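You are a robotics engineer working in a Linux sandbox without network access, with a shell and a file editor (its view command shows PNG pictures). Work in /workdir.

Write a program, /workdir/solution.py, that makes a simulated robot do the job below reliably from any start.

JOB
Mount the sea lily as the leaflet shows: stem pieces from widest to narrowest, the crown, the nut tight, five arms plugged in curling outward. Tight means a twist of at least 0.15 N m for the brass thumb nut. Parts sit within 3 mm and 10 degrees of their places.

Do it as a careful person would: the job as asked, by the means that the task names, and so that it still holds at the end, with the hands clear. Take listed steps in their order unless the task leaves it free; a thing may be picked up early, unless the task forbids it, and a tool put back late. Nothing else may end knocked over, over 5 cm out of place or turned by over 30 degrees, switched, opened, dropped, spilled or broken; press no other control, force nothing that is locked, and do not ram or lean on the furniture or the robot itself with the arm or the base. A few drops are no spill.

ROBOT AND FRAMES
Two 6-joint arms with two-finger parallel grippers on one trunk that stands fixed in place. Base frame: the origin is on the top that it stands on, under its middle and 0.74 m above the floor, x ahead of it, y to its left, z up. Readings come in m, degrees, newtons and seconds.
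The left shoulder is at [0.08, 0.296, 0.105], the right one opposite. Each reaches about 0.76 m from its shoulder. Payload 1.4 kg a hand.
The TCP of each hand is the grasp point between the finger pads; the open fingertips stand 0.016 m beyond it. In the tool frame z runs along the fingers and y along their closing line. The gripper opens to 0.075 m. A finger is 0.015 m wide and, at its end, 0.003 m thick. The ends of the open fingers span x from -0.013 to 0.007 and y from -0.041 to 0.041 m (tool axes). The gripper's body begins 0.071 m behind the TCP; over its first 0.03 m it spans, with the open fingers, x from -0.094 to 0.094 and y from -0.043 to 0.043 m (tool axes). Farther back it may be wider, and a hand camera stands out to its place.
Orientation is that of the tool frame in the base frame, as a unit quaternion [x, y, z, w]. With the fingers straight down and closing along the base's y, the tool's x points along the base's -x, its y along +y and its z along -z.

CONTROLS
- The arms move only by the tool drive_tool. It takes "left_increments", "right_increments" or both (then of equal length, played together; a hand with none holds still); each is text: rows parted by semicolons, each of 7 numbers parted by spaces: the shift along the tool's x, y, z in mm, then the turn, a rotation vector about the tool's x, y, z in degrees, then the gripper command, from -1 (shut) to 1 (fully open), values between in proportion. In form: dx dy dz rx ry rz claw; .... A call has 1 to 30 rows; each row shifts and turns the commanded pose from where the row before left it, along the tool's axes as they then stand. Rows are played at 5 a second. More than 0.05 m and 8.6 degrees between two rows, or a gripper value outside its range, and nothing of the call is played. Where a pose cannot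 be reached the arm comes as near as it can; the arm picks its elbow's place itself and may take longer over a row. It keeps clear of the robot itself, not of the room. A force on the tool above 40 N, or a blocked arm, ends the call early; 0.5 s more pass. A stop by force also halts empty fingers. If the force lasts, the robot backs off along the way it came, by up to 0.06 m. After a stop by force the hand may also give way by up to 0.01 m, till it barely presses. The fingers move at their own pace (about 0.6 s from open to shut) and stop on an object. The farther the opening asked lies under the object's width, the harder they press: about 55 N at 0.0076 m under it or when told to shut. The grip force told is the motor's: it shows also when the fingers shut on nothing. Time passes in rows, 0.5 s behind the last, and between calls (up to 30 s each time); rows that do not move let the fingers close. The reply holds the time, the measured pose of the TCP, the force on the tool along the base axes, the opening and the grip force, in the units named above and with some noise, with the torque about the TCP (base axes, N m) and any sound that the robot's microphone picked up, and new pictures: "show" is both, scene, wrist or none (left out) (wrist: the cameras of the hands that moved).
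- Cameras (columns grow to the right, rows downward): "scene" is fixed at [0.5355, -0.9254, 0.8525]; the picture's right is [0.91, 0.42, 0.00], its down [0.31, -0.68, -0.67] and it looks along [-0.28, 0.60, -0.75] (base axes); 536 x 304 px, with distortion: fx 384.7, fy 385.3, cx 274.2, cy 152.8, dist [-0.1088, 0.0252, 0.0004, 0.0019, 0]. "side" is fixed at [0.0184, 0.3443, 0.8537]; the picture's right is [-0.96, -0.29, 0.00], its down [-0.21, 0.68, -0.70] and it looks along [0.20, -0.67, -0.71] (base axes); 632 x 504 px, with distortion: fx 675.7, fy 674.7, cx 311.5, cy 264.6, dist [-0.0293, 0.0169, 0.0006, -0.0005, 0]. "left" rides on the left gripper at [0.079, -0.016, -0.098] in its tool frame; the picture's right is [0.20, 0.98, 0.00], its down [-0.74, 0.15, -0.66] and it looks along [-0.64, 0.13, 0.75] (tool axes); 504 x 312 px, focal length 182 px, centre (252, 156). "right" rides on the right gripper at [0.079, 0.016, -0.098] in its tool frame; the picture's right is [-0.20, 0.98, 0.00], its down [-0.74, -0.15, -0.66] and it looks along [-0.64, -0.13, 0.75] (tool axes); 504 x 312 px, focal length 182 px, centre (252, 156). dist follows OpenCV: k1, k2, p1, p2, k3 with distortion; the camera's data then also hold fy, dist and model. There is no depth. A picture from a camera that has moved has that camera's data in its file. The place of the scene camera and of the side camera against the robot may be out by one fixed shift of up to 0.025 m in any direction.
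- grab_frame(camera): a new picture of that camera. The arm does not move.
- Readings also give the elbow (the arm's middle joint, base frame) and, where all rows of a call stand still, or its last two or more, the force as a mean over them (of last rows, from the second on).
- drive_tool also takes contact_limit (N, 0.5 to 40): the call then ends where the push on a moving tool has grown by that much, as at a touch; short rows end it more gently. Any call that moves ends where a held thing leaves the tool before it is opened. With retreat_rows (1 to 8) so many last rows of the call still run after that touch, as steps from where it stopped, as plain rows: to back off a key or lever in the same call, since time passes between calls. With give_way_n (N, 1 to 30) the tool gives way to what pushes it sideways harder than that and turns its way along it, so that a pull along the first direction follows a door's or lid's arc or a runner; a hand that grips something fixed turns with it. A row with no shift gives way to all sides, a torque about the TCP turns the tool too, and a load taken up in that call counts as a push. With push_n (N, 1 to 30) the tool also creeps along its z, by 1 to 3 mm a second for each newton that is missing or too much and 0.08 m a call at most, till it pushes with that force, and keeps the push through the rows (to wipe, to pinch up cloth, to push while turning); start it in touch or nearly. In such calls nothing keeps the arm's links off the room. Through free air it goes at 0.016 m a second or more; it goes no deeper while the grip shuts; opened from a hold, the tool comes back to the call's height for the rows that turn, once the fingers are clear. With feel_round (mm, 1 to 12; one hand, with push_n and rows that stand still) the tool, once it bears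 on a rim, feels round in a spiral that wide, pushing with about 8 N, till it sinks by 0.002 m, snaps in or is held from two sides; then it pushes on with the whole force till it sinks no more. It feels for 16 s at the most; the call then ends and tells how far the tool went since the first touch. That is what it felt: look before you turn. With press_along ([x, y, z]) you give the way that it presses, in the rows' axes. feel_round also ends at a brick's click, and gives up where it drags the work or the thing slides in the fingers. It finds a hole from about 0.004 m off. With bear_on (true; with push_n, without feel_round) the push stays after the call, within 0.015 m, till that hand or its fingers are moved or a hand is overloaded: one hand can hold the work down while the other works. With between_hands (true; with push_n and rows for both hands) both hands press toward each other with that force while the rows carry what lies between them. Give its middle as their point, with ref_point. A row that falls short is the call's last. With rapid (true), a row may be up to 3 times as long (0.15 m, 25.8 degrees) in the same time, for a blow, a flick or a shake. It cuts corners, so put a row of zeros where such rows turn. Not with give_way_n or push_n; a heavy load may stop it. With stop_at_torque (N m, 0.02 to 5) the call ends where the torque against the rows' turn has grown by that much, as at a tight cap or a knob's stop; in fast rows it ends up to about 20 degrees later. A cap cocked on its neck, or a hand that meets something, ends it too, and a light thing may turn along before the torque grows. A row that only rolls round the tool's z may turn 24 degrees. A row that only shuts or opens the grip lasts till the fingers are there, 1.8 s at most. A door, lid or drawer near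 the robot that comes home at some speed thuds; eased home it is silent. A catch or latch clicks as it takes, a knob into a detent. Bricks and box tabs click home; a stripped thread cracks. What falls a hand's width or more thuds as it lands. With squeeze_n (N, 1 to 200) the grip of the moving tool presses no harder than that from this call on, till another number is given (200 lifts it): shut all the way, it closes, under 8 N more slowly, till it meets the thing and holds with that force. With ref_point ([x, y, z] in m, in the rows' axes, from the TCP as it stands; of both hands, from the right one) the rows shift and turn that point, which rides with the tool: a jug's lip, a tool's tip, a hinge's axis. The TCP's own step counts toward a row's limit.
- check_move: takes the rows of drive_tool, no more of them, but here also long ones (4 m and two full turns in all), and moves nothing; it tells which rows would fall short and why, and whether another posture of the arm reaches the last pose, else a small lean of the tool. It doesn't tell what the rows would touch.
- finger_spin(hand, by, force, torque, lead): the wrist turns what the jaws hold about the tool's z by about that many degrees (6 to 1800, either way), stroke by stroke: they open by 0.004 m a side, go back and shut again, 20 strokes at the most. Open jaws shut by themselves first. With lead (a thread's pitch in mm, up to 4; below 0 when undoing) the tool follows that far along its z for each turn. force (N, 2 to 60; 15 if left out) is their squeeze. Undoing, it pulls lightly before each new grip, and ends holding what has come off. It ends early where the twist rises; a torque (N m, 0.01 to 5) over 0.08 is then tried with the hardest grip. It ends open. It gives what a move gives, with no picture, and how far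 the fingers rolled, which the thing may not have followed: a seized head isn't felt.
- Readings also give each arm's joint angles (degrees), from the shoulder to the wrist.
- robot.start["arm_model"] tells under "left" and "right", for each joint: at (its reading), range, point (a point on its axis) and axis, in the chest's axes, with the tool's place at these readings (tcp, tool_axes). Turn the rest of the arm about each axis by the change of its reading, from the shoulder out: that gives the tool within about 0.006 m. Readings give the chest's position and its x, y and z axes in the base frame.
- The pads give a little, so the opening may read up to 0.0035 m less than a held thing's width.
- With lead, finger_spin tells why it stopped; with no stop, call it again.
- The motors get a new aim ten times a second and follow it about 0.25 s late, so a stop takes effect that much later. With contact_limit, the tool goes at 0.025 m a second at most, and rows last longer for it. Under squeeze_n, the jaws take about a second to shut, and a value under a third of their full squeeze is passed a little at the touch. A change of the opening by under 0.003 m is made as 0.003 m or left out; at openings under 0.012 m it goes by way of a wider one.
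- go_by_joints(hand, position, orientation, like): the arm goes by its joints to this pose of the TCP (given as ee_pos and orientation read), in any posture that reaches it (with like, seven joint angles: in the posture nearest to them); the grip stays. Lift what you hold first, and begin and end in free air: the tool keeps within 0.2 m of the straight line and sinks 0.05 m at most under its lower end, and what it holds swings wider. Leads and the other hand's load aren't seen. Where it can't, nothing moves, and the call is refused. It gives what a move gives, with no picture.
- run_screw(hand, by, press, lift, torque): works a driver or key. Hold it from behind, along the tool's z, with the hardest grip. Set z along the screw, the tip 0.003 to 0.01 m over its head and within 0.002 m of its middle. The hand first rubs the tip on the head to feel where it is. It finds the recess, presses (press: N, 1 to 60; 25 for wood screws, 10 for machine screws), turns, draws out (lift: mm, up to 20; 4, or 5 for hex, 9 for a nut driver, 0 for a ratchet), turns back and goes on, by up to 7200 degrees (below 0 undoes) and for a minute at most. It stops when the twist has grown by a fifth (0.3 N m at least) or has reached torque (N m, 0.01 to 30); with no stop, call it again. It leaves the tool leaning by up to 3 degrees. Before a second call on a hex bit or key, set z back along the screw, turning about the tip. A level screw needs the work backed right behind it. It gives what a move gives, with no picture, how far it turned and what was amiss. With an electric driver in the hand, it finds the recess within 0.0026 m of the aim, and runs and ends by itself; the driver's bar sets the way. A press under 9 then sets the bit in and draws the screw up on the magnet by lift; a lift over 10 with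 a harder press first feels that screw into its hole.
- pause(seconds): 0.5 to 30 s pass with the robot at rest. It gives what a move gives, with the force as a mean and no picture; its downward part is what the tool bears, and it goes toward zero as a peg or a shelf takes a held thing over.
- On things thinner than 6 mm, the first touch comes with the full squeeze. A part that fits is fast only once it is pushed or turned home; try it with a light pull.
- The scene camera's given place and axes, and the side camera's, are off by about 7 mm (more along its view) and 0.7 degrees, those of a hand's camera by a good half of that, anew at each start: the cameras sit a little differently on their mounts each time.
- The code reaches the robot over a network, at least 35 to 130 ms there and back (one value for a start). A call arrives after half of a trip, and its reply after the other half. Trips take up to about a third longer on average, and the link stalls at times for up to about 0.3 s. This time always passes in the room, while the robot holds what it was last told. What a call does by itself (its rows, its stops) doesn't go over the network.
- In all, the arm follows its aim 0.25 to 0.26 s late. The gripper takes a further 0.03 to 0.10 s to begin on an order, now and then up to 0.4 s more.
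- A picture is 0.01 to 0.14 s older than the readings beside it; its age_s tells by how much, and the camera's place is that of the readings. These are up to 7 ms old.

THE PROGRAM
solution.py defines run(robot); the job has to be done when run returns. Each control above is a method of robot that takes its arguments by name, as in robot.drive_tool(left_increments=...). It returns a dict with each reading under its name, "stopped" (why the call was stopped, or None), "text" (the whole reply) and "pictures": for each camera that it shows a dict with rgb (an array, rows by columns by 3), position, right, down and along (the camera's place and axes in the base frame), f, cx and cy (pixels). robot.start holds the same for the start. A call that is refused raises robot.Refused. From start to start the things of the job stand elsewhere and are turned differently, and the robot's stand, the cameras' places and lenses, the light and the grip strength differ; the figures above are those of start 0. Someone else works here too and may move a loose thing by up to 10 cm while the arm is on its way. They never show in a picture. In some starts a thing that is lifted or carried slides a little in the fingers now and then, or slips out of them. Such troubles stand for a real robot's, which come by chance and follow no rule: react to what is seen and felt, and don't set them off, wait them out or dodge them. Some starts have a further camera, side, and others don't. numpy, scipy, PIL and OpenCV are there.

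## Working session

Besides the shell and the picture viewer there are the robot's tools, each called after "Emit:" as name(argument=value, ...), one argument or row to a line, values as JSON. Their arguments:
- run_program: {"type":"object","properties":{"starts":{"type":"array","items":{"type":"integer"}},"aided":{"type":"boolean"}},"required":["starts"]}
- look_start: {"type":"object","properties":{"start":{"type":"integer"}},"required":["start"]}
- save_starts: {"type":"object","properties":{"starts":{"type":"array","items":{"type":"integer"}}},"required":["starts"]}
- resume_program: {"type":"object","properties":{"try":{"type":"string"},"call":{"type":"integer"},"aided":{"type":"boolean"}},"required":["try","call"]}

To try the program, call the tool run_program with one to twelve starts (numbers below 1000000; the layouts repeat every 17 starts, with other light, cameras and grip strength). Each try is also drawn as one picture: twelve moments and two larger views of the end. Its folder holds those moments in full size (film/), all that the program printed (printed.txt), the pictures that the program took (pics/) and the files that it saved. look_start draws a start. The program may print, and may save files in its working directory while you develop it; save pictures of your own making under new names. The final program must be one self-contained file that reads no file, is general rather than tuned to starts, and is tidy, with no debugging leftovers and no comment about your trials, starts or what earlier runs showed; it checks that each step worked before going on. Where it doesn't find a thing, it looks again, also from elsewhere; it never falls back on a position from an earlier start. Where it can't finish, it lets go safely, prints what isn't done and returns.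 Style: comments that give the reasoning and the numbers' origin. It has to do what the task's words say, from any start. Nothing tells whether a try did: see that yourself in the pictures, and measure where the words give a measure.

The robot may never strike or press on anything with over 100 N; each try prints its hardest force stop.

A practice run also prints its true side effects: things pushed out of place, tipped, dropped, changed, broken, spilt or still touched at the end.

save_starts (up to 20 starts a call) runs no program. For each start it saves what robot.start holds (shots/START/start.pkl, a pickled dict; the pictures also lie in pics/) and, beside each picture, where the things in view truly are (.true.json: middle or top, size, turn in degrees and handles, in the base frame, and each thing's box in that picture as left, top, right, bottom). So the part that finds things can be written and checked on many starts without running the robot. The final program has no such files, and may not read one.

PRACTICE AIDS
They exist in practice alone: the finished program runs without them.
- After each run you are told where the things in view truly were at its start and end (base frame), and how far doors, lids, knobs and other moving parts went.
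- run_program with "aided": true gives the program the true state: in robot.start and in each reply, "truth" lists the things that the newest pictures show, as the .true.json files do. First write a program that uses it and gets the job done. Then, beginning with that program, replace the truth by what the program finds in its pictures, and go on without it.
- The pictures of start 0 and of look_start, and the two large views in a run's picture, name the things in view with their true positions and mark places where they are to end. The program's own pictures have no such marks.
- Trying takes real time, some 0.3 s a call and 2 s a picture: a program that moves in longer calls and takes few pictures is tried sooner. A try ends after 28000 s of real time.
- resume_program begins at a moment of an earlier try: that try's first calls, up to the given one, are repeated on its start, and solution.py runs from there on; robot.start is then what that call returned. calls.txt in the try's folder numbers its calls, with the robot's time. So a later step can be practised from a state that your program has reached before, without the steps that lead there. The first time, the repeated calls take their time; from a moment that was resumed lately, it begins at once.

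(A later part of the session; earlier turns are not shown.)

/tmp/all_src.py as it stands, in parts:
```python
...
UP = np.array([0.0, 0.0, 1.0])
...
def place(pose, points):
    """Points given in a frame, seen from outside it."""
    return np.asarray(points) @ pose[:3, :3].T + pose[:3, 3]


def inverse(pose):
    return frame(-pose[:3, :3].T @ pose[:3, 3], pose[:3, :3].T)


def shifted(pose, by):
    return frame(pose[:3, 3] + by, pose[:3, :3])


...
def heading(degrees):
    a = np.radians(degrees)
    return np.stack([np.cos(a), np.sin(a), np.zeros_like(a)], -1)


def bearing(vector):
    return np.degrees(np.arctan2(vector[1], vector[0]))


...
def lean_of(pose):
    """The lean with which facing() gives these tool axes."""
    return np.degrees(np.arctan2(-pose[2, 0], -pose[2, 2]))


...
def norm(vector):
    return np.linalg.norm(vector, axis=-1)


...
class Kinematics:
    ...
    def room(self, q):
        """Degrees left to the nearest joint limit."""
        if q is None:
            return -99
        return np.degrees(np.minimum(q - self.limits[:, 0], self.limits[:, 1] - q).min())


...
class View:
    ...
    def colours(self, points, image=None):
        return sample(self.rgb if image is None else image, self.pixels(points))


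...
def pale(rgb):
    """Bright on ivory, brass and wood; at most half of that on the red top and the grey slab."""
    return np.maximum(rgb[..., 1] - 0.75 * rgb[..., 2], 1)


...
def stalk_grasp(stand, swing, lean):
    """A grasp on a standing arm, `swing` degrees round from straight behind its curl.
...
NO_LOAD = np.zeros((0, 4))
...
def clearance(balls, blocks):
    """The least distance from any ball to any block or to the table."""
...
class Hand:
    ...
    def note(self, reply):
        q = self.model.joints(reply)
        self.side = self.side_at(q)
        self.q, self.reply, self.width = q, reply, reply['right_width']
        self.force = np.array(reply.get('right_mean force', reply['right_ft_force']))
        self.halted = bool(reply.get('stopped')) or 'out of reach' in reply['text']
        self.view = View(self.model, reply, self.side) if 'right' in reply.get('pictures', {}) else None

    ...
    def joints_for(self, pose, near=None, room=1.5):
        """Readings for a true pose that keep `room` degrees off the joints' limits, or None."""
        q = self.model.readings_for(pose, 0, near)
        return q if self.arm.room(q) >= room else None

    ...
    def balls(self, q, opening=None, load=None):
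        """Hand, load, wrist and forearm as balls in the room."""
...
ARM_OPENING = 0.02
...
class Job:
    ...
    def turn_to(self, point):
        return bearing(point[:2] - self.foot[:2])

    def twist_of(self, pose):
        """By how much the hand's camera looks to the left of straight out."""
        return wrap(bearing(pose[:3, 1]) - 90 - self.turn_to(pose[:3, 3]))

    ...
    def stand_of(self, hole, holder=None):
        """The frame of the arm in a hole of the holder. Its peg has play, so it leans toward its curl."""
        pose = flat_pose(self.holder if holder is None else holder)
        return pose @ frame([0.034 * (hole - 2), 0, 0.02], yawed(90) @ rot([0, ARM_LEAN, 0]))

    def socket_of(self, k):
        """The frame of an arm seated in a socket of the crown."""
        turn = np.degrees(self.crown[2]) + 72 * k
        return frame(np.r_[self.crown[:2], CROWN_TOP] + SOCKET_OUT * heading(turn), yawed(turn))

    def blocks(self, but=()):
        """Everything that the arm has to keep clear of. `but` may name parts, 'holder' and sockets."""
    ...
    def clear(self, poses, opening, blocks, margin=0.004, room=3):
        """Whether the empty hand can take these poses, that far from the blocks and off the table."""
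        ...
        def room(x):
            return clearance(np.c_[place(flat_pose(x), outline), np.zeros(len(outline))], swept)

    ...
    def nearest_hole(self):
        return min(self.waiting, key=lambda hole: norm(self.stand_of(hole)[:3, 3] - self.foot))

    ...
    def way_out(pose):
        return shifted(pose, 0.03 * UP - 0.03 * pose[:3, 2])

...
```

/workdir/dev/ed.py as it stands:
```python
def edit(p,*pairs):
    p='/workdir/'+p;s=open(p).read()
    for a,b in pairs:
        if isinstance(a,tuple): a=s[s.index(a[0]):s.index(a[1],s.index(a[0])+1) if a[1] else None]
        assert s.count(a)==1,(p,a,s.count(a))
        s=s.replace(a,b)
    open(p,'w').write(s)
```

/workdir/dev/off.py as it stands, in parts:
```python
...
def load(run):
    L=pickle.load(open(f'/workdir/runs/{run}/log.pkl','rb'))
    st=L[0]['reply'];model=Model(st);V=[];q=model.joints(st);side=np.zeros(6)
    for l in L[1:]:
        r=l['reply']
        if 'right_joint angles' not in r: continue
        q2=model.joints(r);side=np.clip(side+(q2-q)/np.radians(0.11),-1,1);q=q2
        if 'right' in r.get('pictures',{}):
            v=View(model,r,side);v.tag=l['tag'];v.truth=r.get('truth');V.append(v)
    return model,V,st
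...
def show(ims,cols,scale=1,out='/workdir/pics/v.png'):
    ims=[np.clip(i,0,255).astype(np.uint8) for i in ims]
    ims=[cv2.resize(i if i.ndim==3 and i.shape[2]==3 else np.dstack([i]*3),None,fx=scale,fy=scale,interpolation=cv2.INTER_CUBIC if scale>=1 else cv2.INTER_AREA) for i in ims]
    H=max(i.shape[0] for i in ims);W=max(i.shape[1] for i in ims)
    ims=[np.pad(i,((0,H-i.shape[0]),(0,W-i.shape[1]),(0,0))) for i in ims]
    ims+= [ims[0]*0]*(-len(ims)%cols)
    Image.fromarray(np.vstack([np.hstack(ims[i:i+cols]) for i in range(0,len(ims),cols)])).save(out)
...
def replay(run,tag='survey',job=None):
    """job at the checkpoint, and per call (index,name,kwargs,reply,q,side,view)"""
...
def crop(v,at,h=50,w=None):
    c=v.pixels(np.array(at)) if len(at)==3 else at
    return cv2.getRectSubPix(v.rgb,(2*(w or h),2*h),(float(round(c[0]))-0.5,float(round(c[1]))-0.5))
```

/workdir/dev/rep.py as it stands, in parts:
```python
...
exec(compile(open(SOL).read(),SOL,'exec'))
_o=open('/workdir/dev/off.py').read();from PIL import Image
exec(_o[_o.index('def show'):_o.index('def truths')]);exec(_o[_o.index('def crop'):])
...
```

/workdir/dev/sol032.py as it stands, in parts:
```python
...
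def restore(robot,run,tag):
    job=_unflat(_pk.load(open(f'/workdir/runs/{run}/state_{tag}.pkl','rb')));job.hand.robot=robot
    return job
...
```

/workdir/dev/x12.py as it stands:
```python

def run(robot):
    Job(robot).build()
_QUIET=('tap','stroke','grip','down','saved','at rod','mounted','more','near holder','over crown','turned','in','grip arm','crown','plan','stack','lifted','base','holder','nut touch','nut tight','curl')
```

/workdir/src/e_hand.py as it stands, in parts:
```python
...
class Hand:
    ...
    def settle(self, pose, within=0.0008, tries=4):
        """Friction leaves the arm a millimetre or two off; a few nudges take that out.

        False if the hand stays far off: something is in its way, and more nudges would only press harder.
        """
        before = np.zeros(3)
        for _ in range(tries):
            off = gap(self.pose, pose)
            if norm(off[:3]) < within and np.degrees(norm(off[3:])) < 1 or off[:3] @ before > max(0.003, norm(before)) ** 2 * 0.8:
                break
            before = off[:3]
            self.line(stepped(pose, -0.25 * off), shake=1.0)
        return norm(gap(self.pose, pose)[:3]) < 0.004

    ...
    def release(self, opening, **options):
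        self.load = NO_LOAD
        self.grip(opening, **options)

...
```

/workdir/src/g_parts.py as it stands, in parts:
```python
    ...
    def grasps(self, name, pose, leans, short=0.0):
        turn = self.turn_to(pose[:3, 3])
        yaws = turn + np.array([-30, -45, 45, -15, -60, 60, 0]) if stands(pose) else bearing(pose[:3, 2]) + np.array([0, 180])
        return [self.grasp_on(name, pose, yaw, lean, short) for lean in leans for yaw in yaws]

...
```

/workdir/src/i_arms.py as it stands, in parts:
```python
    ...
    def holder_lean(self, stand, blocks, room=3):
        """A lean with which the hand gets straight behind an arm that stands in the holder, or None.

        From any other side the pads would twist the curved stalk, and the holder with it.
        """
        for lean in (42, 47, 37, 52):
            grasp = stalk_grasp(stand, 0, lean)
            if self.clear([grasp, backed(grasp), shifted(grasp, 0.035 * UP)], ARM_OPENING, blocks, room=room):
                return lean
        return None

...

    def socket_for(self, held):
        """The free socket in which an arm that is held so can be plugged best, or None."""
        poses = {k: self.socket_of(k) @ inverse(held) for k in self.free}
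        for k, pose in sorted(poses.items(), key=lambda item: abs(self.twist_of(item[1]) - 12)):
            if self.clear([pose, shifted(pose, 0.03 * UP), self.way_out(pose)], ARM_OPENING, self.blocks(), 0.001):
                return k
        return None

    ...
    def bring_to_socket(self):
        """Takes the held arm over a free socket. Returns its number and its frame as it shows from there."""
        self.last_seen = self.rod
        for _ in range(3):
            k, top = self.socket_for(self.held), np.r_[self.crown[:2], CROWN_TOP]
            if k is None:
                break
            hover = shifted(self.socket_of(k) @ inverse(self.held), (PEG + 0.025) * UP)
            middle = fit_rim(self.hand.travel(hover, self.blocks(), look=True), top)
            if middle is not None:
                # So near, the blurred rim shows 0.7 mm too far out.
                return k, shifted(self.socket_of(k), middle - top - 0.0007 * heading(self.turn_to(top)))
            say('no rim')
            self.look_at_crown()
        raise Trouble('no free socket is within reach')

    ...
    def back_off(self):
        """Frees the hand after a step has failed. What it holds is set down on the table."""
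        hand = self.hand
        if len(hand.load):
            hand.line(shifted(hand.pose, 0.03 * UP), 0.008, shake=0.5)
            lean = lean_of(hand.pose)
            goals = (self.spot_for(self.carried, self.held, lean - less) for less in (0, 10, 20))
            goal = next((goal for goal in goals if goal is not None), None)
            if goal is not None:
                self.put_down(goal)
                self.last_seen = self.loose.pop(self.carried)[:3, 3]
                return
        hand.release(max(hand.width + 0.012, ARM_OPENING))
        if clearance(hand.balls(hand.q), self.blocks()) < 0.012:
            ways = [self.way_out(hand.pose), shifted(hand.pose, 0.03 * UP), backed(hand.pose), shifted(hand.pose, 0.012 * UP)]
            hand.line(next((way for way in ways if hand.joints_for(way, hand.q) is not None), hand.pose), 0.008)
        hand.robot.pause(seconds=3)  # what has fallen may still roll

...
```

```bash
cd /workdir && awk -F'[][]' '$2>=556 && $2<=660' runs/034_start5/more.txt | grep -v " tap" | cut -c1-170; cat > /tmp/a.py <<'E'
exec(open('/workdir/dev/off.py').read())
job=restore(None,'034_start5','arm3');hand=job.hand
print(job.plugged,job.waiting,job.loose)
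for lean in (37,42,47,52):
    stand=job.stand_of(job.nearest_hole());held=inverse(stalk_grasp(stand,0,lean))@stand
    c0=job.crown.copy()
    for k in job.free:
        o=''
        for tw in range(-80,81,4):
            job.crown=np.r_[c0[:2],np.radians(job.turn_to(job.rod)+tw-72*k)]
            pose=job.socket_of(k)@inverse(held)
            ok=[job.clear([p],ARM_OPENING,job.blocks(),0.001) for p in (pose,shifted(pose,0.03*UP),job.way_out(pose))]
            o+='#' if all(ok) else str(ok.index(False))
        print(lean,k,o)
    job.crown=c0
E
python3 /tmp/a.py
```

```text
[556] over crown 0.0055 38.247317656351186 slid 0.1339134786675633
[574] in [ -0.21   0.7  -12.12] [0.  0.1 4. ]
[576] turned -84 -80.43915889191076 [-2.  -1.3 -3.5] [-0.1, -0.22, 0.73]
[579] base [ -0.03   6.32 -72.5 ] [([0.374, -0.354, 0.088], 122.0, 0)]
[580] crown [2, 3] [-0.22 -2.41] -113.05812030129242 0.03453265603453356 0.90625 [([0.377, -0.351, 0.151], 121.0, 0)]
[580] saved arm3
[582] near holder [ 0.83  0.64 -4.48]
[585] grip arm 3 42 0.0055 [28.74  0.04 27.12]
[587] lifted 0.9787234042553191 [ 0.42  1.42 -1.21 -0.16] 1.071653381064486 [([0.492, -0.567, 0.011], -68.0, 0)]
[588] saved trouble589
[596] base [-0.51 -1.87 -0.41] [([0.374, -0.354, 0.088], 122.0, 0)]
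[597] crown [2, 3] [0.55 0.23] -112.48389613698545 0.5742241643069715 0.8125 [([0.377, -0.351, 0.151], 121.0, 0)]
[598] holder [ 0.94  0.46 -3.17]
[603] turned -44 -40.10569546145854 [-1.7  1.4  0.6] [0.18, -0.13, 0.61]
[607] base [  6.5   10.75 -32.23] [([0.379, -0.342, 0.088], 90.0, 0)]
[608] crown [3] [-0.04 -0.4 ] -144.62688179895932 -0.03729020051534161 1.0 [([0.382, -0.341, 0.151], 88.0, 0)]
[616] turned -80 -75.94170286046197 [-2.9 -1.8  0.8] [0.22, -0.15, 0.83]
[619] base [  1.31   1.9  -66.89] [([0.382, -0.338, 0.088], 23.0, 0)]
[620] crown [2] [-0.18 -1.27] -214.84135070079614 -2.272766041374825 0.8125 [([0.383, -0.341, 0.151], 21.0, 0)]
[625] turned -84 -80.86600352861066 [-3.1 -2.5  0.7] [0.13, -0.18, 0.67]
[628] base [  0.98   0.35 284.29] [([0.386, -0.337, 0.088], -53.0, 0)]
[629] crown [2, 3] [-0.54 -0.52] -289.82362834744475 -2.116274118037962 0.96875 [([0.384, -0.339, 0.151], -55.0, 0)]
[634] turned -48 -44.818622225032556 [-4.7 -3.2 -0.2] [-0.03, -0.28, 0.92]
[637] base [ -3.7   -5.16 -38.18] [([0.383, -0.344, 0.088], -91.0, 0)]
[638] crown [2, 3] [-0.9  -0.09] -327.3907167201678 -0.7484661476905016 1.0 [([0.38, -0.345, 0.151], -93.0, 0)]
[645] turned -84 -80.42925420128995 [ 2.6  0.3 -0.2] [-0.33, -0.29, 0.58]
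[648] base [  0.43  -8.13 -73.4 ] [([0.382, -0.355, 0.088], -164.0, 0)]
[649] crown [2, 3] [-1.3   0.62] -400.96515695595207 -1.1451860344943394 1.0 [([0.381, -0.352, 0.151], -167.0, 0)]
[654] turned -84 -80.84849790882961 [-3.6 -2.7  0.8] [-0.11, -0.18, 0.86]
[657] base [ -2.52  -2.18 -73.17] [([0.377, -0.357, 0.088], 122.0, 0)]
[658] crown [2, 3] [-0.21 -0.79] -474.7785396320823 -0.9648847673006394 0.875 [([0.379, -0.355, 0.151], 119.0, 0)]
[4, 0, 1] [3, 4] {}
37 2 00011122#########################22111000
37 3 00011122#########################22111000
42 2 0001122###########################2211000
42 3 0001122###########################2211000
47 2 000122#############################221000
47 3 000122#############################221000
52 2 00000000000000000000000000000000000000000
52 3 00000000000000000000000000000000000000000
```

```bash
cd /workdir && cat > /tmp/a.py <<'E'
exec(open('/workdir/dev/off.py').read())
job=restore(None,'034_start5','trouble589');hand=job.hand
print(job.held)
stand=job.stand_of(3);print(inverse(stalk_grasp(stand,0,42))@stand)
for k in job.free:
    pose=job.socket_of(k)@inverse(job.held)
    print(k,job.twist_of(pose),lean_of(pose))
    for p in (pose,shifted(pose,0.03*UP),job.way_out(pose)):
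        q=hand.joints_for(p,room=-50)
        if q is None: print(None);continue
        B=hand.balls(q,ARM_OPENING,NO_LOAD);c=[clearance(b[None],job.blocks()) for b in B];i=np.argmin(c)
        print(hand.arm.room(q),c[i]*1000,place(inverse(p),B[i,:3])*1000)
job,L=replay('034_start5')
for l in L[581:589]: print(l['i'],l['pose'][:3,3]*1000,lean_of(l['pose']),l['r']['right_joint angles'],l['r']['right_ft_force'])
print(stalk_grasp(stand,0,42)[:3,3]*1000)
E
python3 /tmp/a.py
```

```text
[[-0.72  0.01 -0.69  0.03]
 [ 0.01  1.    0.   -0.  ]
 [ 0.69 -0.   -0.72  0.03]
 [ 0.    0.    0.    1.  ]]
[[-0.72  0.   -0.7   0.03]
 [-0.    1.    0.   -0.  ]
 [ 0.7   0.   -0.72  0.03]
 [ 0.    0.    0.    1.  ]]
2 37.25837164352555 43.86618257580809
31.246560932346483 -0.37444592660216236 [ -2.9 -18.9 -30. ]
24.342587024550703 14.070796349092365 [  2.7 -13.3  -8. ]
17.13269796339195 19.664698126977715 [  4.32 -11.68  12.  ]
3 107.72989923752493 43.86618257580809
-37.42345366254941 -0.07583315324472331 [ -2.9  18.9 -30. ]
-48.27538908293328 14.472232431502162 [ 2.7 13.3 -8. ]
None
581 [ 486.04 -606.39  101.99] 42.346297870450115 [-42.8, 47.5, 0.0, 46.9, 65.6, 52.5, -61.3] [-6.8, 9.3, -2.8]
582 [ 486.1  -606.58  102.64] 42.375044120620146 [-42.7, 47.4, 0.0, 46.9, 65.6, 52.5, -61.3] [-0.9, 0.9, 0.1]
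583 [ 507.05 -597.01   63.03] 42.110169967918374 [-40.2, 50.6, 0.0, 50.3, 58.6, 53.1, -58.2] [-11.5, 11.5, -4.0]
584 [ 508.11 -597.86   58.67] 41.60648822918394 [-40.1, 51.2, 0.0, 49.9, 58.5, 53.6, -58.1] [-3.4, 5.0, -2.9]
585 [ 509.59 -597.36   59.36] 41.5662041173899 [-39.9, 51.2, 0.0, 49.8, 58.4, 53.8, -58.0] [-0.4, 1.2, -0.1]
586 [ 507.91 -597.74   58.99] 43.466882196516664 [-40.8, 49.7, 0.0, 53.3, 55.5, 51.9, -58.1] [-6.2, 7.5, 0.2]
587 [ 507.62 -597.58   79.95] 43.91560465205645 [-41.0, 49.8, 0.0, 48.5, 60.1, 51.4, -58.2] [0.0, 0.2, 0.1]
588 [ 507.78 -597.94   98.46] 44.15798691639491 [-40.8, 50.1, 0.0, 43.9, 63.9, 51.4, -58.1] [-9.0, 9.1, -4.2]
[ 507.75 -597.3    65.49]
```

```bash
cd /workdir && cat > /tmp/e.py <<'E'
exec(open('dev/ed.py').read())
edit('src/e_hand.py',("""            if norm(off[:3]) < within and np.degrees(norm(off[3:])) < 1 or off[:3] @ before > max(0.003, norm(before)) ** 2 * 0.8:
                break
""","""            blocked = norm(before) > 0.003 and norm(off[:3] - before) < 0.3 * norm(before)
            if blocked or norm(off[:3]) < within and np.degrees(norm(off[3:])) < 1:
                break
"""))
edit('src/i_arms.py',("for lean in (42, 47, 37, 52):","for lean in (42, 47, 37):"),
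("def socket_for(self, held):","def socket_for(self, held, margin=0.001):"),
("self.way_out(pose)], ARM_OPENING, self.blocks(), 0.001):","self.way_out(pose)], ARM_OPENING, self.blocks(), margin):"),
("self.socket_for(self.held), np.r_","self.socket_for(self.held, -0.002), np.r_"),
("""        hand.release(max(hand.width + 0.012, ARM_OPENING))
""","""        if hand.width > 0.002:  # fingers that shut on nothing may be between two things, and stay shut
            hand.release(max(hand.width + 0.012, ARM_OPENING))
"""))
edit('src/g_parts.py',("[-30, -45, 45, -15, -60, 60, 0])","[-30, -45, 45, -15, -60, 60, 0, -75, 75, -90, 90, -105, 105])"))
E
python3 /tmp/e.py && dev/mk.sh dev/x12.py && time python3 /tmp/b.py | cut -c1-250 | grep -n "\*\*\|None"; grep -l "slipped" runs/*/printed.txt
```

```text
real	1m19.923s
user	1m19.568s
sys	0m0.158s
```

Emit:
run_program(
  starts=[18,22,16,24,25,26],
  aided=true,
)

```text
start 18: the program ran to its end; ended at 599 s after 224 calls; force stops 0; side effects: none; picture: runs/035_start18/film.png
truly, at the start (base frame, m): sea lily base middle [0.358, -0.306, 0.088], turned -45.0 degrees; widest stem piece middle [0.246, -0.226, 0.01], turned -60.0 degrees; wide stem piece middle [0.213, -0.091, 0.01], turned -57.0 degrees; middling stem piece middle [0.137, -0.18, 0.01], turned -26.0 degrees; narrow stem piece middle [0.184, -0.149, 0.01], turned -31.0 degrees; narrowest stem piece middle [0.331, -0.144, 0.01], turned -51.0 degrees; sea lily crown middle [0.357, -0.532, 0.015], turned -53.0 degrees; feathery arm middle [0.466, -0.42, 0.056], turned 53.0 degrees; feathery arm middle [0.493, -0.44, 0.056], turned 53.0 degrees; feathery arm middle [0.52, -0.46, 0.056], turned 53.0 degrees; feathery arm middle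 [0.547, -0.48, 0.056], turned 53.0 degrees; feathery arm middle [0.575, -0.501, 0.056], turned 53.0 degrees; brass thumb nut middle [0.304, -0.422, 0.006], turned -101.0 degrees; sea lily leaflet middle [0.49, -0.017, 0.133], turned -41.0 degrees; arm holder middle [0.509, -0.475, 0.011], turned -37.0 degrees
truly, at the end (base frame, m): sea lily base middle [0.358, -0.306, 0.088], turned -45.0 degrees; widest stem piece middle [0.357, -0.308, 0.046], turned -86.0 degrees; wide stem piece middle [0.356, -0.308, 0.066], turned -114.0 degrees; middling stem piece middle [0.357, -0.308, 0.086], turned -53.0 degrees; narrow stem piece middle [0.356, -0.308, 0.106], turned -88.0 degrees; narrowest stem piece middle [0.331, -0.144, 0.01], turned -51.0 degrees; sea lily crown middle [0.357, -0.532, 0.015], turned -53.0 degrees; feathery arm middle [0.466, -0.42, 0.056], turned 53.0 degrees; feathery arm middle [0.493, -0.44, 0.056], turned 53.0 degrees; feathery arm middle [0.52, -0.46, 0.056], turned 53.0 degrees; feathery arm middle [0.547, -0.48, 0.056], turned 53.0 degrees; feathery arm middle [0.575, -0.501, 0.056], turned 53.0 degrees; brass thumb nut middle [0.304, -0.422, 0.006], turned -101.0 degrees; sea lily leaflet middle [0.49, -0.017, 0.133], turned -41.0 degrees
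[133 293] TROUBLE the middling stem piece is not on the stack
[159 347] TROUBLE the narrow stem piece is not on the stack
[180 428] TROUBLE the narrow stem piece is nowhere to be seen
[201 511] TROUBLE the narrow stem piece is nowhere to be seen
[222 594] TROUBLE the narrow stem piece is nowhere to be seen
ent call last): | File "solution.py", line 2035, in run | File "solution.py", line 2004, in run | File "solution.py", line 1987, in build | File "solution.py", line 1974, in attempt | File "solution.py", line 1518, in mount | File "solution.py", line 1488, in bring_to_rod | File "solution.py", line 1453, in take | File "solution.py", line 1314, in seek | <run_path>.Trouble: the narrow stem piece is nowhere to be seen

start 22: the program ran to its end; ended at 1546 s after 695 calls; force stops 0; side effects: none; picture: runs/035_start22/film.png
truly, at the start (base frame, m): sea lily base middle [0.382, -0.355, 0.088], turned -72.0 degrees; widest stem piece middle [0.161, -0.348, 0.01], turned -59.0 degrees; wide stem piece middle [0.333, -0.191, 0.01], turned -69.0 degrees; middling stem piece middle [0.18, -0.156, 0.01], turned -27.0 degrees; narrow stem piece middle [0.268, -0.468, 0.01], turned -43.0 degrees; narrowest stem piece middle [0.215, -0.282, 0.01], turned -56.0 degrees; sea lily crown middle [0.463, -0.537, 0.015], turned -73.0 degrees; feathery arm middle [0.591, -0.446, 0.056], turned 75.0 degrees; feathery arm middle [0.624, -0.455, 0.056], turned 75.0 degrees; feathery arm middle [0.657, -0.464, 0.056], turned 75.0 degrees; feathery arm middle [0.69, -0.472, 0.056], turned 75.0 degrees; feathery arm middle [0.723, -0.481, 0.056], turned 75.0 degrees; brass thumb nut middle [0.308, -0.514, 0.006], turned -106.0 degrees
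truly, at the end (base frame, m): sea lily base middle [0.389, -0.355, 0.088], turned -64.0 degrees; widest stem piece middle [0.386, -0.357, 0.046], turned -23.0 degrees; wide stem piece middle [0.386, -0.357, 0.066], turned -93.0 degrees; middling stem piece middle [0.386, -0.357, 0.086], turned -60.0 degrees; narrow stem piece middle [0.386, -0.357, 0.106], turned -8.0 degrees; narrowest stem piece middle [0.386, -0.356, 0.126], turned -46.0 degrees; sea lily crown middle [0.386, -0.357, 0.151], turned -68.0 degrees; feathery arm middle [0.425, -0.366, 0.201], turned -14.0 degrees; feathery arm middle [0.408, -0.323, 0.201], turned 58.0 degrees; feathery arm middle [0.361, -0.326, 0.201], turned 130.0 degrees; feathery arm middle [0.35, -0.372, 0.201], turned -158.0 degrees; feathery arm middle [0.388, -0.396, 0.201], turned -86.0 degrees; brass thumb nut middle [0.386, -0.357, 0.172], turned -95.0 degrees
[198 379]    >> drive_tool {} OOR: row 5 (row 5: the arm would meet the robot's body; short by 0.006 m and 0.0 degrees)
[199 380]    >> drive_tool {} OOR: row 1 (row 1: the arm would meet the robot's body; short by 0.01 m and 1.0 degrees)
[420 884]    >> drive_tool {'stop_at_torque': 0.2} stopped in row 17 (right hand): the torque grew by the amount asked
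[428 896]    >> drive_tool {'stop_at_torque': 0.2} stopped in row 3 (right hand): the torque grew by the amount asked
[434 908]    >> drive_tool {'show': 'wrist'} OOR: row 10 (row 10: the arm can't take that pose from this posture; short by 0.01 m and 1.0 degrees)
[435 909] drag [ 0.65 -0.48 -0.26] [ 0.47 -0.56 -1.14] 0.02 42
[446 945] dragged 0.0055 [ 3.6 -3.1  1.1]
[592 1279] drag [ 0.47 -0.56 -1.08] [ 0.47 -0.56 -1.25] 0.075 20
[603 1303] dragged 0.0597 [ 1.  0. -1.]
[640 1393] regrip 4 0.0059
[651 1419] regrip 4 0.0055
[662 1444] regrip 4 0.0059
[668 1462] drag [ 0.47 -0.56 -1.27] [ 0.55 -0.53  0.07] 0.075 20
[676 1502] dragged 0.0597 [ 8.4 -5.1 -0.2]
[679 1507] drag [ 0.55 -0.53  0.06] [ 0.63 -0.5   0.07] 0.075 42
[691 1537] dragged 0.0597 [ 2.4 -2.1  3.1]
[695 1546] DONE 8.023 -9.344

start 16: the program ran to its end; ended at 1539 s after 770 calls; force stops 0; side effects: none; picture: runs/035_start16/film.png
truly, at the start (base frame, m): sea lily base middle [0.338, -0.31, 0.088], turned -39.0 degrees; widest stem piece middle [0.133, -0.359, 0.01], turned -73.0 degrees; wide stem piece middle [0.147, -0.102, 0.01], turned -48.0 degrees; middling stem piece middle [0.234, -0.23, 0.01], turned -38.0 degrees; narrow stem piece middle [0.166, -0.418, 0.01], turned -20.0 degrees; narrowest stem piece middle [0.245, -0.182, 0.01], turned -19.0 degrees; sea lily crown middle [0.372, -0.511, 0.015], turned -29.0 degrees; feathery arm middle [0.467, -0.41, 0.056], turned 42.0 degrees; feathery arm middle [0.489, -0.435, 0.056], turned 42.0 degrees; feathery arm middle [0.512, -0.46, 0.056], turned 42.0 degrees; feathery arm middle [0.535, -0.485, 0.056], turned 42.0 degrees; feathery arm middle [0.558, -0.511, 0.056], turned 42.0 degrees; brass thumb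 nut middle [0.258, -0.377, 0.006], turned -134.0 degrees; sea lily leaflet middle [0.483, -0.043, 0.133], turned -47.0 degrees; arm holder middle [0.499, -0.473, 0.011], turned -48.0 degrees
truly, at the end (base frame, m): sea lily base middle [0.342, -0.308, 0.088], turned -35.0 degrees; widest stem piece middle [0.341, -0.311, 0.046], turned -53.0 degrees; wide stem piece middle [0.34, -0.311, 0.066], turned -147.0 degrees; middling stem piece middle [0.341, -0.311, 0.086], turned -38.0 degrees; narrow stem piece middle [0.341, -0.311, 0.106], turned 28.0 degrees; narrowest stem piece middle [0.341, -0.311, 0.126], turned -55.0 degrees; sea lily crown middle [0.341, -0.311, 0.151], turned 34.0 degrees; feathery arm middle [0.379, -0.301, 0.201], turned 16.0 degrees; feathery arm middle [0.342, -0.271, 0.201], turned 88.0 degrees; feathery arm middle [0.303, -0.298, 0.201], turned 160.0 degrees; feathery arm middle [0.316, -0.342, 0.201], turned -128.0 degrees; feathery arm middle [0.362, -0.345, 0.201], turned -56.0 degrees; brass thumb nut middle [0.341, -0.311, 0.172], turned -153.0 degrees; arm holder middle [0.498, -0.474, 0.011], turned -48.0 degrees; sea lily leaflet middle [0.483, -0.043, 0.133], turned -47.0 degrees
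[311 442] TROUBLE the wide stem piece does not go on the rod
[571 1070]    >> drive_tool {'stop_at_torque': 0.2} stopped in row 21 (right hand): the torque grew by the amount asked
[765 1519] regrip 0 0.0058
[770 1538] DONE 4.441 -6.331

start 24: the program ran to its end; ended at 1547 s after 699 calls; force stops 0; side effects: none; picture: runs/035_start24/film.png
truly, at the start (base frame, m): sea lily base middle [0.366, -0.255, 0.088], turned -62.0 degrees; widest stem piece middle [0.181, -0.246, 0.01], turned -46.0 degrees; wide stem piece middle [0.303, -0.081, 0.01], turned -25.0 degrees; middling stem piece middle [0.127, -0.094, 0.01], turned -13.0 degrees; narrow stem piece middle [0.149, -0.357, 0.01], turned -11.0 degrees; narrowest stem piece middle [0.199, -0.155, 0.01], turned -62.0 degrees; sea lily crown middle [0.411, -0.507, 0.015], turned -32.0 degrees; feathery arm middle [0.462, -0.396, 0.056], turned 70.0 degrees; feathery arm middle [0.494, -0.407, 0.056], turned 70.0 degrees; feathery arm middle [0.526, -0.418, 0.056], turned 70.0 degrees; feathery arm middle [0.558, -0.43, 0.056], turned 70.0 degrees; feathery arm middle [0.59, -0.441, 0.056], turned 70.0 degrees; brass thumb nut middle [0.326, -0.429, 0.006], turned -161.0 degrees; arm holder middle [0.52, -0.436, 0.011], turned -20.0 degrees
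truly, at the end (base frame, m): sea lily base middle [0.376, -0.252, 0.088], turned -53.0 degrees; widest stem piece middle [0.374, -0.254, 0.046], turned -18.0 degrees; wide stem piece middle [0.374, -0.255, 0.066], turned -47.0 degrees; middling stem piece middle [0.375, -0.255, 0.086], turned -38.0 degrees; narrow stem piece middle [0.374, -0.254, 0.106], turned 32.0 degrees; narrowest stem piece middle [0.374, -0.255, 0.126], turned -96.0 degrees; sea lily crown middle [0.374, -0.254, 0.151], turned 15.0 degrees; feathery arm middle [0.414, -0.257, 0.201], turned -3.0 degrees; feathery arm middle [0.388, -0.217, 0.201], turned 69.0 degrees; feathery arm middle [0.343, -0.229, 0.201], turned 141.0 degrees; feathery arm middle [0.34, -0.275, 0.201], turned -147.0 degrees; feathery arm middle [0.383, -0.293, 0.201], turned -75.0 degrees; brass thumb nut middle [0.374, -0.254, 0.172], turned -135.0 degrees; arm holder middle [0.517, -0.438, 0.011], turned -20.0 degrees
[80 190] not seen middling stem piece
[395 858]    >> drive_tool {'stop_at_torque': 0.2} stopped in row 10 (right hand): the torque grew by the amount asked
[432 934] drag [ 0.5  -0.44 -0.36] [ 0.5  -0.42 -0.7 ] 0.02 42
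[441 954] dragged 0.0056 [-1.7  0.3  0.2]
[661 1450] regrip 4 0.0056
[672 1480] regrip 4 0.0056
[683 1505] regrip 4 0.0059
[688 1523] drag [ 0.5  -0.42 -0.71] [ 0.5  -0.44 -0.36] 0.075 20
[695 1538] dragged 0.0596 [ 9.  -1.1  1.5]
[699 1547] DONE 9.223 -10.43

start 25: the program ran to its end; ended at 1236 s after 532 calls; force stops 0; side effects: none; picture: runs/035_start25/film.png
truly, at the start (base frame, m): sea lily base middle [0.318, -0.253, 0.088], turned -37.0 degrees; widest stem piece middle [0.166, -0.275, 0.01], turned -44.0 degrees; wide stem piece middle [0.157, -0.083, 0.01], turned -11.0 degrees; middling stem piece middle [0.149, -0.206, 0.01], turned -55.0 degrees; narrow stem piece middle [0.214, -0.336, 0.01], turned -14.0 degrees; narrowest stem piece middle [0.195, -0.133, 0.01], turned -29.0 degrees; sea lily crown middle [0.381, -0.449, 0.015], turned -52.0 degrees; feathery arm middle [0.488, -0.38, 0.056], turned 58.0 degrees; feathery arm middle [0.517, -0.398, 0.056], turned 58.0 degrees; feathery arm middle [0.546, -0.417, 0.056], turned 58.0 degrees; feathery arm middle [0.574, -0.435, 0.056], turned 58.0 degrees; feathery arm middle [0.603, -0.453, 0.056], turned 58.0 degrees; brass thumb nut middle [0.246, -0.457, 0.006], turned -164.0 degrees; sea lily leaflet middle [0.511, -0.088, 0.133], turned -31.0 degrees; arm holder middle [0.536, -0.432, 0.011], turned -32.0 degrees
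truly, at the end (base frame, m): sea lily base middle [0.325, -0.241, 0.088], turned -28.0 degrees; widest stem piece middle [0.324, -0.244, 0.046], turned -14.0 degrees; wide stem piece middle [0.324, -0.245, 0.066], turned -55.0 degrees; middling stem piece middle [0.324, -0.244, 0.086], turned -46.0 degrees; narrow stem piece middle [0.324, -0.244, 0.106], turned 39.0 degrees; narrowest stem piece middle [0.324, -0.244, 0.126], turned -56.0 degrees; sea lily crown middle [0.323, -0.244, 0.151], turned -19.0 degrees; feathery arm middle [0.356, -0.221, 0.201], turned 35.0 degrees; feathery arm middle [0.311, -0.206, 0.201], turned 107.0 degrees; feathery arm middle [0.284, -0.244, 0.201], turned 179.0 degrees; feathery arm middle [0.31, -0.281, 0.201], turned -109.0 degrees; feathery arm middle [0.355, -0.268, 0.201], turned -37.0 degrees; brass thumb nut middle [0.324, -0.244, 0.172], turned -127.0 degrees; arm holder middle [0.533, -0.433, 0.011], turned -32.0 degrees; sea lily leaflet middle [0.511, -0.088, 0.133], turned -31.0 degrees
[313 703]    >> drive_tool {'stop_at_torque': 0.2} stopped in row 13 (right hand): the torque grew by the amount asked
[417 941] drag [ 0.53 -0.43 -0.56] [ 0.51 -0.41 -0.74] 0.075 20
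[426 964] dragged 0.0598 [-5.  -0.5 -0.7]
[504 1165] regrip 0 0.0057
[514 1190] regrip 0 0.0057
[519 1208] drag [ 0.51 -0.41 -0.75] [ 0.53 -0.43 -0.56] 0.075 20
[528 1226] dragged 0.0598 [-3.7  0.6 -0.4]
[532 1236] DONE 9.681 4.724

start 26: the program ran to its end; ended at 1394 s after 680 calls; force stops 0; side effects: none; picture: runs/035_start26/film.png
truly, at the start (base frame, m): sea lily base middle [0.323, -0.278, 0.088], turned -8.0 degrees; widest stem piece middle [0.135, -0.23, 0.01], turned -30.0 degrees; wide stem piece middle [0.188, -0.128, 0.01], turned -45.0 degrees; middling stem piece middle [0.116, -0.174, 0.01], turned -38.0 degrees; narrow stem piece middle [0.182, -0.366, 0.01], turned -60.0 degrees; narrowest stem piece middle [0.16, -0.319, 0.01], turned -54.0 degrees; sea lily crown middle [0.236, -0.477, 0.015], turned -41.0 degrees; feathery arm middle [0.508, -0.415, 0.056], turned 55.0 degrees; feathery arm middle [0.535, -0.434, 0.056], turned 55.0 degrees; feathery arm middle [0.563, -0.454, 0.056], turned 55.0 degrees; feathery arm middle [0.591, -0.474, 0.056], turned 55.0 degrees; feathery arm middle [0.619, -0.493, 0.056], turned 55.0 degrees; brass thumb nut middle [0.387, -0.454, 0.006], turned -121.0 degrees; arm holder middle [0.552, -0.469, 0.011], turned -35.0 degrees
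truly, at the end (base frame, m): sea lily base middle [0.324, -0.27, 0.088], turned -3.0 degrees; widest stem piece middle [0.324, -0.273, 0.046], turned -47.0 degrees; wide stem piece middle [0.324, -0.273, 0.066], turned -94.0 degrees; middling stem piece middle [0.324, -0.273, 0.086], turned -56.0 degrees; narrow stem piece middle [0.324, -0.273, 0.106], turned 4.0 degrees; narrowest stem piece middle [0.324, -0.273, 0.126], turned -39.0 degrees; sea lily crown middle [0.324, -0.273, 0.151], turned -5.0 degrees; feathery arm middle [0.35, -0.243, 0.201], turned 47.0 degrees; feathery arm middle [0.303, -0.239, 0.201], turned 121.0 degrees; feathery arm middle [0.285, -0.282, 0.201], turned -167.0 degrees; feathery arm middle [0.32, -0.312, 0.201], turned -95.0 degrees; feathery arm middle [0.361, -0.289, 0.201], turned -23.0 degrees; brass thumb nut middle [0.324, -0.273, 0.172], turned -109.0 degrees; arm holder middle [0.552, -0.466, 0.011], turned -35.0 degrees
[129 232] moved middling stem piece [ 20.5  -69.75   0.  ]
[269 420] not seen crown
[272 426] not seen crown
[303 492] base moved [ 0.  0. -0.]
[458 877]    >> drive_tool {'stop_at_torque': 0.2} stopped in row 11 (right hand): the torque grew by the amount asked
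[531 1030] drag [ 0.55 -0.48 -0.62] [ 0.51 -0.48 -0.97] 0.075 33
[542 1056] dragged 0.0597 [1.1 0.6 1.3]
[648 1318] regrip 4 0.0057
[652 1326]    >> drive_tool {'show': 'wrist'} OOR: row 15 (row 15: joint 4 at its end (1 is at the shoulder); short by 0.013 m and 4.0 degrees)
[661 1348] regrip 0 0.0057
[667 1367] drag [ 0.51 -0.47 -1.01] [ 0.55 -0.48 -0.62] 0.075 20
[676 1385] dragged 0.0597 [ 9.3 -2.3  2.1]
[680 1394] DONE 6.272 -5.97
```

```bash
cd /workdir && grep stack runs/035_start18/more.txt | tr '\n' ' '; echo; cat runs/03[345]*/more.txt | grep " stack" | awk '{printf "%.0f ",$3}'; echo; awk -F'[][]' '$2>=50 && $2<=350' runs/035_start16/more.txt | cut -c1-110 | awk 'NR<16 || NR%6==0 || NR>88'; cat > /tmp/a.py <<'E'
exec(open('/workdir/dev/off.py').read())
job,L=replay('035_start18')
import re
I=[int(m) for m in re.findall(r'\[(\d+)\] stack',open('/workdir/runs/035_start18/more.txt').read())][:6]
ims=[crop(L[i]['v'],job.rod+0.11*UP,60,45) for i in I]
for i in I[2:]:
    v=L[i]['v'];z=np.arange(0.02,0.165,0.005);print(np.round(v.colours(job.rod+0.003*heading(bearing(v.eye-job.rod))+z[:,None]*UP,pale(v.rgb))[:,0]).astype(int))
show(ims,6,2.5)
E
python3 /tmp/a.py
```

```text
[56] stack 4.163336342344337e-14 [102] stack -0.9999999999999454 [133] stack 26.000000000000092 [136] stack 2.000000000000071 [159] stack -68.99999999999997 [162] stack 18.000000000000085 [183] stack 19.000000000000085 [204] stack 17.000000000000085 
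-2 -1 0 0 -1 0 -1 0 0 0 0 -1 0 0 1 1 0 1 1 1 1 1 0 2 1 -2 -2 -2 -1 -1 0 1 0 0 1 1 -19 1 3 2 2 0 -1 26 2 -69 18 19 17 -2 -1 0 0 -4 0 0 1 0 0 1 1 1 -4 0 -1 -1 1 0 0 
[122] plan widest stem piece [ 119.74 -358.7    10.  ] -13.918398362853111 -28.0 (array([ 229.77, -447.79,   2
[127] grip widest stem piece True 0.0347 49.8 [-0.93 -0.39 15.78]
[135] plan widest stem piece [ 229.47 -441.75   10.  ] 0.0 12.0 None
[139] grip widest stem piece True 0.035 50.6 [0.88 0.35 7.36]
[141] at rod 0.035 [ 0.36 -0.06  4.41]
[146]    tap 0 [0. 0.] aim 2.9 [0.6  0.49 2.56] [-4.7 -0.4 -5.7]
[147]    tap 0 [0. 0.] aim -3.1 [ 1.42  0.52 -2.22] [ 0.3  0.2 -0.5]
[148]    tap 0 [0. 0.] aim -9.1 [ 0.27 -0.02 -9.31] [-0.7  0.5 -0.6]
[149]    tap 0 [ 0.27 -0.02] aim -15.3 [  1.54   0.03 -13.11] [ 0.8 -0.3  1.4]
[150]    tap 0 [1.54 0.03] aim -19.1 [  1.51  -0.85 -13.2 ] [-0.2  0.6  3.8]
[151]    tap 1 [ 1.51 -0.85] aim -20.7 [  1.61  -0.07 -13.39] [-1.  -0.8  4.4]
[152]    tap 2 [ 1.61 -0.07] aim -22.4 [  1.55  -0.81 -13.52] [0.2 0.5 5.5]
[153]    tap 3 [ 1.55 -0.81] aim -24.0 [  1.64  -0.65 -13.69] [-0.6  0.2  7.7]
[154]    tap 4 [ 1.64 -0.65] aim -25.7 [  1.42  -0.49 -13.62] [ 1.5 -0.6  8.5]
[155]    tap 5 [ 1.42 -0.49] aim -27.1 [  1.59  -0.47 -13.83] [-0.4  1.2  8.6]
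[160]    tap 0 [ 1.58 -0.3 ] aim -19.5 [  1.72  -0.76 -13.55] [-0.2  1.5  2.8]
[166]    tap 6 [ 1.72 -0.35] aim -28.7 [  1.9   -0.31 -14.03] [ 0.4 -0.1 11.4]
[174]    tap 4 [1.75 0.19] aim -25.7 [  1.71   0.02 -13.64] [-0.7  0.1  8.2]
[182]    tap 2 [ 1.88 -0.48] aim -22.8 [  1.95  -0.67 -13.82] [-0.6 -0.5  7. ]
[190]    tap 0 [ 2.02 -0.75] aim -19.6 [  2.    -1.07 -13.65] [-1.1  0.1  5. ]
[196]    tap 6 [ 1.87 -1.  ] aim -29.0 [  1.81  -1.01 -14.09] [-1.4  0.4  9.4]
[214]    tap 0 [0. 0.] aim 3.2 [1.12 0.21 2.74] [0.5 1.1 0.5]
[220]    tap 2 [-0.34 -1.26] aim -23.0 [ -0.27  -1.27 -14.49] [-1.6 -0.1  4.2]
[228]    tap 0 [-0.2  -1.19] aim -20.0 [ -0.25  -1.52 -14.09] [0.8 1.2 5.4]
[234]    tap 6 [-0.06 -0.91] aim -29.0 [ -0.03  -0.47 -14.54] [-3.1  0.   6. ]
[242]    tap 4 [ 0.34 -1.08] aim -26.0 [  0.38  -1.09 -14.47] [-2.6  0.1  4.9]
[250]    tap 2 [ 0.4  -0.89] aim -23.0 [  0.35  -0.7  -14.23] [-0.1  0.5  6.2]
[257]    tap 0 [-0.15 -0.8 ] aim -18.6 [  0.55  -0.2  -14.09] [0.3 0.4 2.9]
[258]    tap 0 [ 0.55 -0.2 ] aim -20.0 [  0.62   0.09 -14.28] [-1.9 -0.6  2.9]
[259]    tap 1 [0.62 0.09] aim -21.5 [  0.64  -0.05 -14.34] [-1.3 -0.5  4. ]
[260]    tap 2 [ 0.64 -0.05] aim -23.0 [  0.61  -0.3  -14.47] [-5.2  0.7  1.6]
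[261]    tap 3 [ 0.61 -0.3 ] aim -24.5 [  0.66  -0.61 -14.56] [-2.2  0.6  6.5]
[262]    tap 4 [ 0.66 -0.61] aim -26.0 [  0.61  -0.81 -14.59] [-0.6  0.3  7.3]
[263]    tap 5 [ 0.61 -0.81] aim -27.5 [  0.6   -0.52 -14.61] [-0.8 -0.2  7.6]
[264]    tap 6 [ 0.6  -0.52] aim -29.0 [  0.71  -0.8  -14.71] [-4.8  0.7  4.4]
[267]    tap 0 [0.4  0.08] aim -18.7 [  0.6   -0.62 -14.09] [0.4 1.6 3. ]
[268]    tap 0 [ 0.6  -0.62] aim -20.0 [  0.72  -0.55 -14.22] [-3.  -0.8  0.7]
[269]    tap 1 [ 0.72 -0.55] aim -21.5 [  0.73  -0.09 -14.21] [ 0.1 -0.1  5.4]
[270]    tap 2 [ 0.73 -0.09] aim -23.0 [  0.71  -0.34 -14.24] [0.1 0.1 5.3]
[271]    tap 3 [ 0.71 -0.34] aim -24.5 [  0.85  -0.07 -14.37] [0.1 0.2 7. ]
[272]    tap 4 [ 0.85 -0.07] aim -26.0 [  0.68   0.05 -14.56] [-3.1  0.5  5.9]
[273]    tap 5 [0.68 0.05] aim -27.5 [  0.58  -0.2  -14.56] [-0.1  1.1  8.2]
[274]    tap 6 [ 0.58 -0.2 ] aim -29.0 [  0.69   0.08 -14.67] [-5.9 -0.6  5.6]
[277]    tap 0 [ 0.38 -0.8 ] aim -18.7 [  0.92  -0.45 -14.11] [-1.8 -0.3  2.5]
[278]    tap 0 [ 0.92 -0.45] aim -20.0 [  0.87  -0.6  -14.09] [ 1.7 -0.4  5.1]
[279]    tap 1 [ 0.87 -0.6 ] aim -21.5 [  0.79  -0.49 -14.09] [-0.6 -0.3  4.8]
[280]    tap 2 [ 0.79 -0.49] aim -23.0 [  0.83  -0.69 -14.18] [-3.4  0.3  3.8]
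[281]    tap 3 [ 0.83 -0.69] aim -24.5 [  0.83  -0.57 -14.3 ] [-1.6 -0.2  5.6]
[282]    tap 4 [ 0.83 -0.57] aim -26.0 [  0.87  -0.44 -14.17] [ 2.8 -2.  11. ]
[283]    tap 5 [ 0.87 -0.44] aim -27.5 [  0.81  -0.08 -14.38] [-1.4 -0.5  8.2]
[284]    tap 6 [ 0.81 -0.08] aim -29.0 [  0.96  -0.03 -14.39] [-1.7  0.4  8.4]
[287]    tap 0 [ 0.21 -0.28] aim -18.4 [  0.84  -0.   -14.19] [-2.8  0.7 -0.1]
[288]    tap 0 [ 0.84 -0.  ] aim -20.0 [  0.93  -0.54 -14.29] [0.5 0.7 3.9]
[289]    tap 1 [ 0.93 -0.54] aim -21.5 [  0.97  -0.07 -14.31] [-1.5 -0.1  4.7]
[290]    tap 2 [ 0.97 -0.07] aim -23.0 [  1.    -0.33 -14.42] [ 0.4 -0.2  6.8]
[291]    tap 3 [ 1.   -0.33] aim -24.5 [  0.76   0.02 -14.34] [-0.5 -0.3  8.6]
[292]    tap 4 [0.76 0.02] aim -26.0 [  0.73  -0.27 -14.35] [-0.3  0.1  7.9]
[293]    tap 5 [ 0.73 -0.27] aim -27.5 [  0.79  -0.04 -14.47] [0.8 0.5 9.6]
[294]    tap 6 [ 0.79 -0.04] aim -29.0 [  0.87  -0.15 -14.68] [-1.1 -0.4  9.7]
[297]    tap 0 [0.39 0.56] aim -18.7 [  1.01   0.79 -14.18] [-0.4  0.4  4.1]
[298]    tap 0 [1.01 0.79] aim -20.0 [  0.93  -0.01 -14.29] [-3.5  1.3  1.5]
[299]    tap 1 [ 0.93 -0.01] aim -21.5 [  0.96   0.47 -14.28] [-6.3  0.  -0.3]
[300]    tap 2 [0.96 0.47] aim -23.0 [  0.97   0.82 -14.44] [ 0.8 -0.6  7.8]
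[301]    tap 3 [0.97 0.82] aim -24.5 [  1.08   0.42 -14.53] [0.8 0.5 8.5]
[302]    tap 4 [1.08 0.42] aim -26.0 [  1.01   0.25 -14.65] [-2.2  0.7  7.2]
[303]    tap 5 [1.01 0.25] aim -27.5 [  1.     0.25 -14.7 ] [-4.6  1.   6.5]
[304]    tap 6 [1.   0.25] aim -29.0 [  1.05   0.27 -14.7 ] [-4.9 -0.8  6.5]
[307]    tap 0 [ 0.4  -0.15] aim -18.7 [  1.14   0.16 -14.01] [-0.8  0.1  3.2]
[308]    tap 0 [1.14 0.16] aim -20.0 [  1.16   0.13 -14.12] [-0.5  0.   3.9]
[309]    tap 1 [1.16 0.13] aim -21.5 [  1.28   0.4  -14.21] [-2.5  0.   4.4]
[310]    tap 2 [1.28 0.4 ] aim -23.0 [  0.99  -0.14 -14.39] [-1.   0.1  4. ]
[311]    tap 3 [ 0.99 -0.14] aim -24.5 [  1.26  -0.11 -14.53] [-0.8  0.8  6.8]
[311] saved trouble312
[319] stack -18.99999999999996
[321] plan wide stem piece [ 275.98 -423.9    10.  ] 0.0 12.0 None
[326] grip wide stem piece True 0.0296 50.4 [ 1.47 -0.58  7.67]
[328] at rod 0.0292 [ 0.9  -0.2   8.55]
[333]    tap 0 [0. 0.] aim 2.9 [ 0.18 -0.16  3.74] [-0.9 -1.   1.4]
[334]    tap 0 [0. 0.] aim -3.1 [-0.51 -1.05 -0.96] [1.6 0.3 3.4]
[337]    tap 0 [0.  0.2] aim -5.0 [-0.73  1.34 -0.99] [ 2.6 -0.2  4.8]
[340]    tap 0 [0.2 0. ] aim -5.0 [-0.26 -0.28 -4.45] [-1.3  0.7 -2.1]
[341]    tap 0 [-0.26 -0.28] aim -10.5 [ -0.02  -0.39 -11.08] [ 0.3  0.4 -0.1]
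[342]    tap 0 [-0.02 -0.39] aim -17.1 [  0.17  -0.38 -16.72] [-3.9  0.1 -2.7]
[343]    tap 0 [ 0.17 -0.38] aim -20.0 [  0.42  -0.39 -19.71] [0.9 0.  0.5]
[347] stack 1.0000000000000564
[350] plan middling stem piece [ 220.35 -230.52   10.  ] -20.0 12.0 None
[43 62 65 65 74 69 37 76 68 69 60 79 58 56 54 48 41 39 42 37 31 25 23 18 20 18 18 15 15 23]
[61 60 60 61 64 67 70 70 37 68 64 66 65 57 55 40 18 15 18 24 19 15 14 17 17 16 22 27 25 37]
[28 76 67 69 55 48 35 48 54 56 58 59 61 62 60 54 55 55 55 33 36 33 40 30 37 25 20 17 19 46]
[58 58 53 62 64 65 68 69 35 74 68 65 60 53 66 69 66 67 54 40 37 40 30 19 15 16 17 21 25 51]
```

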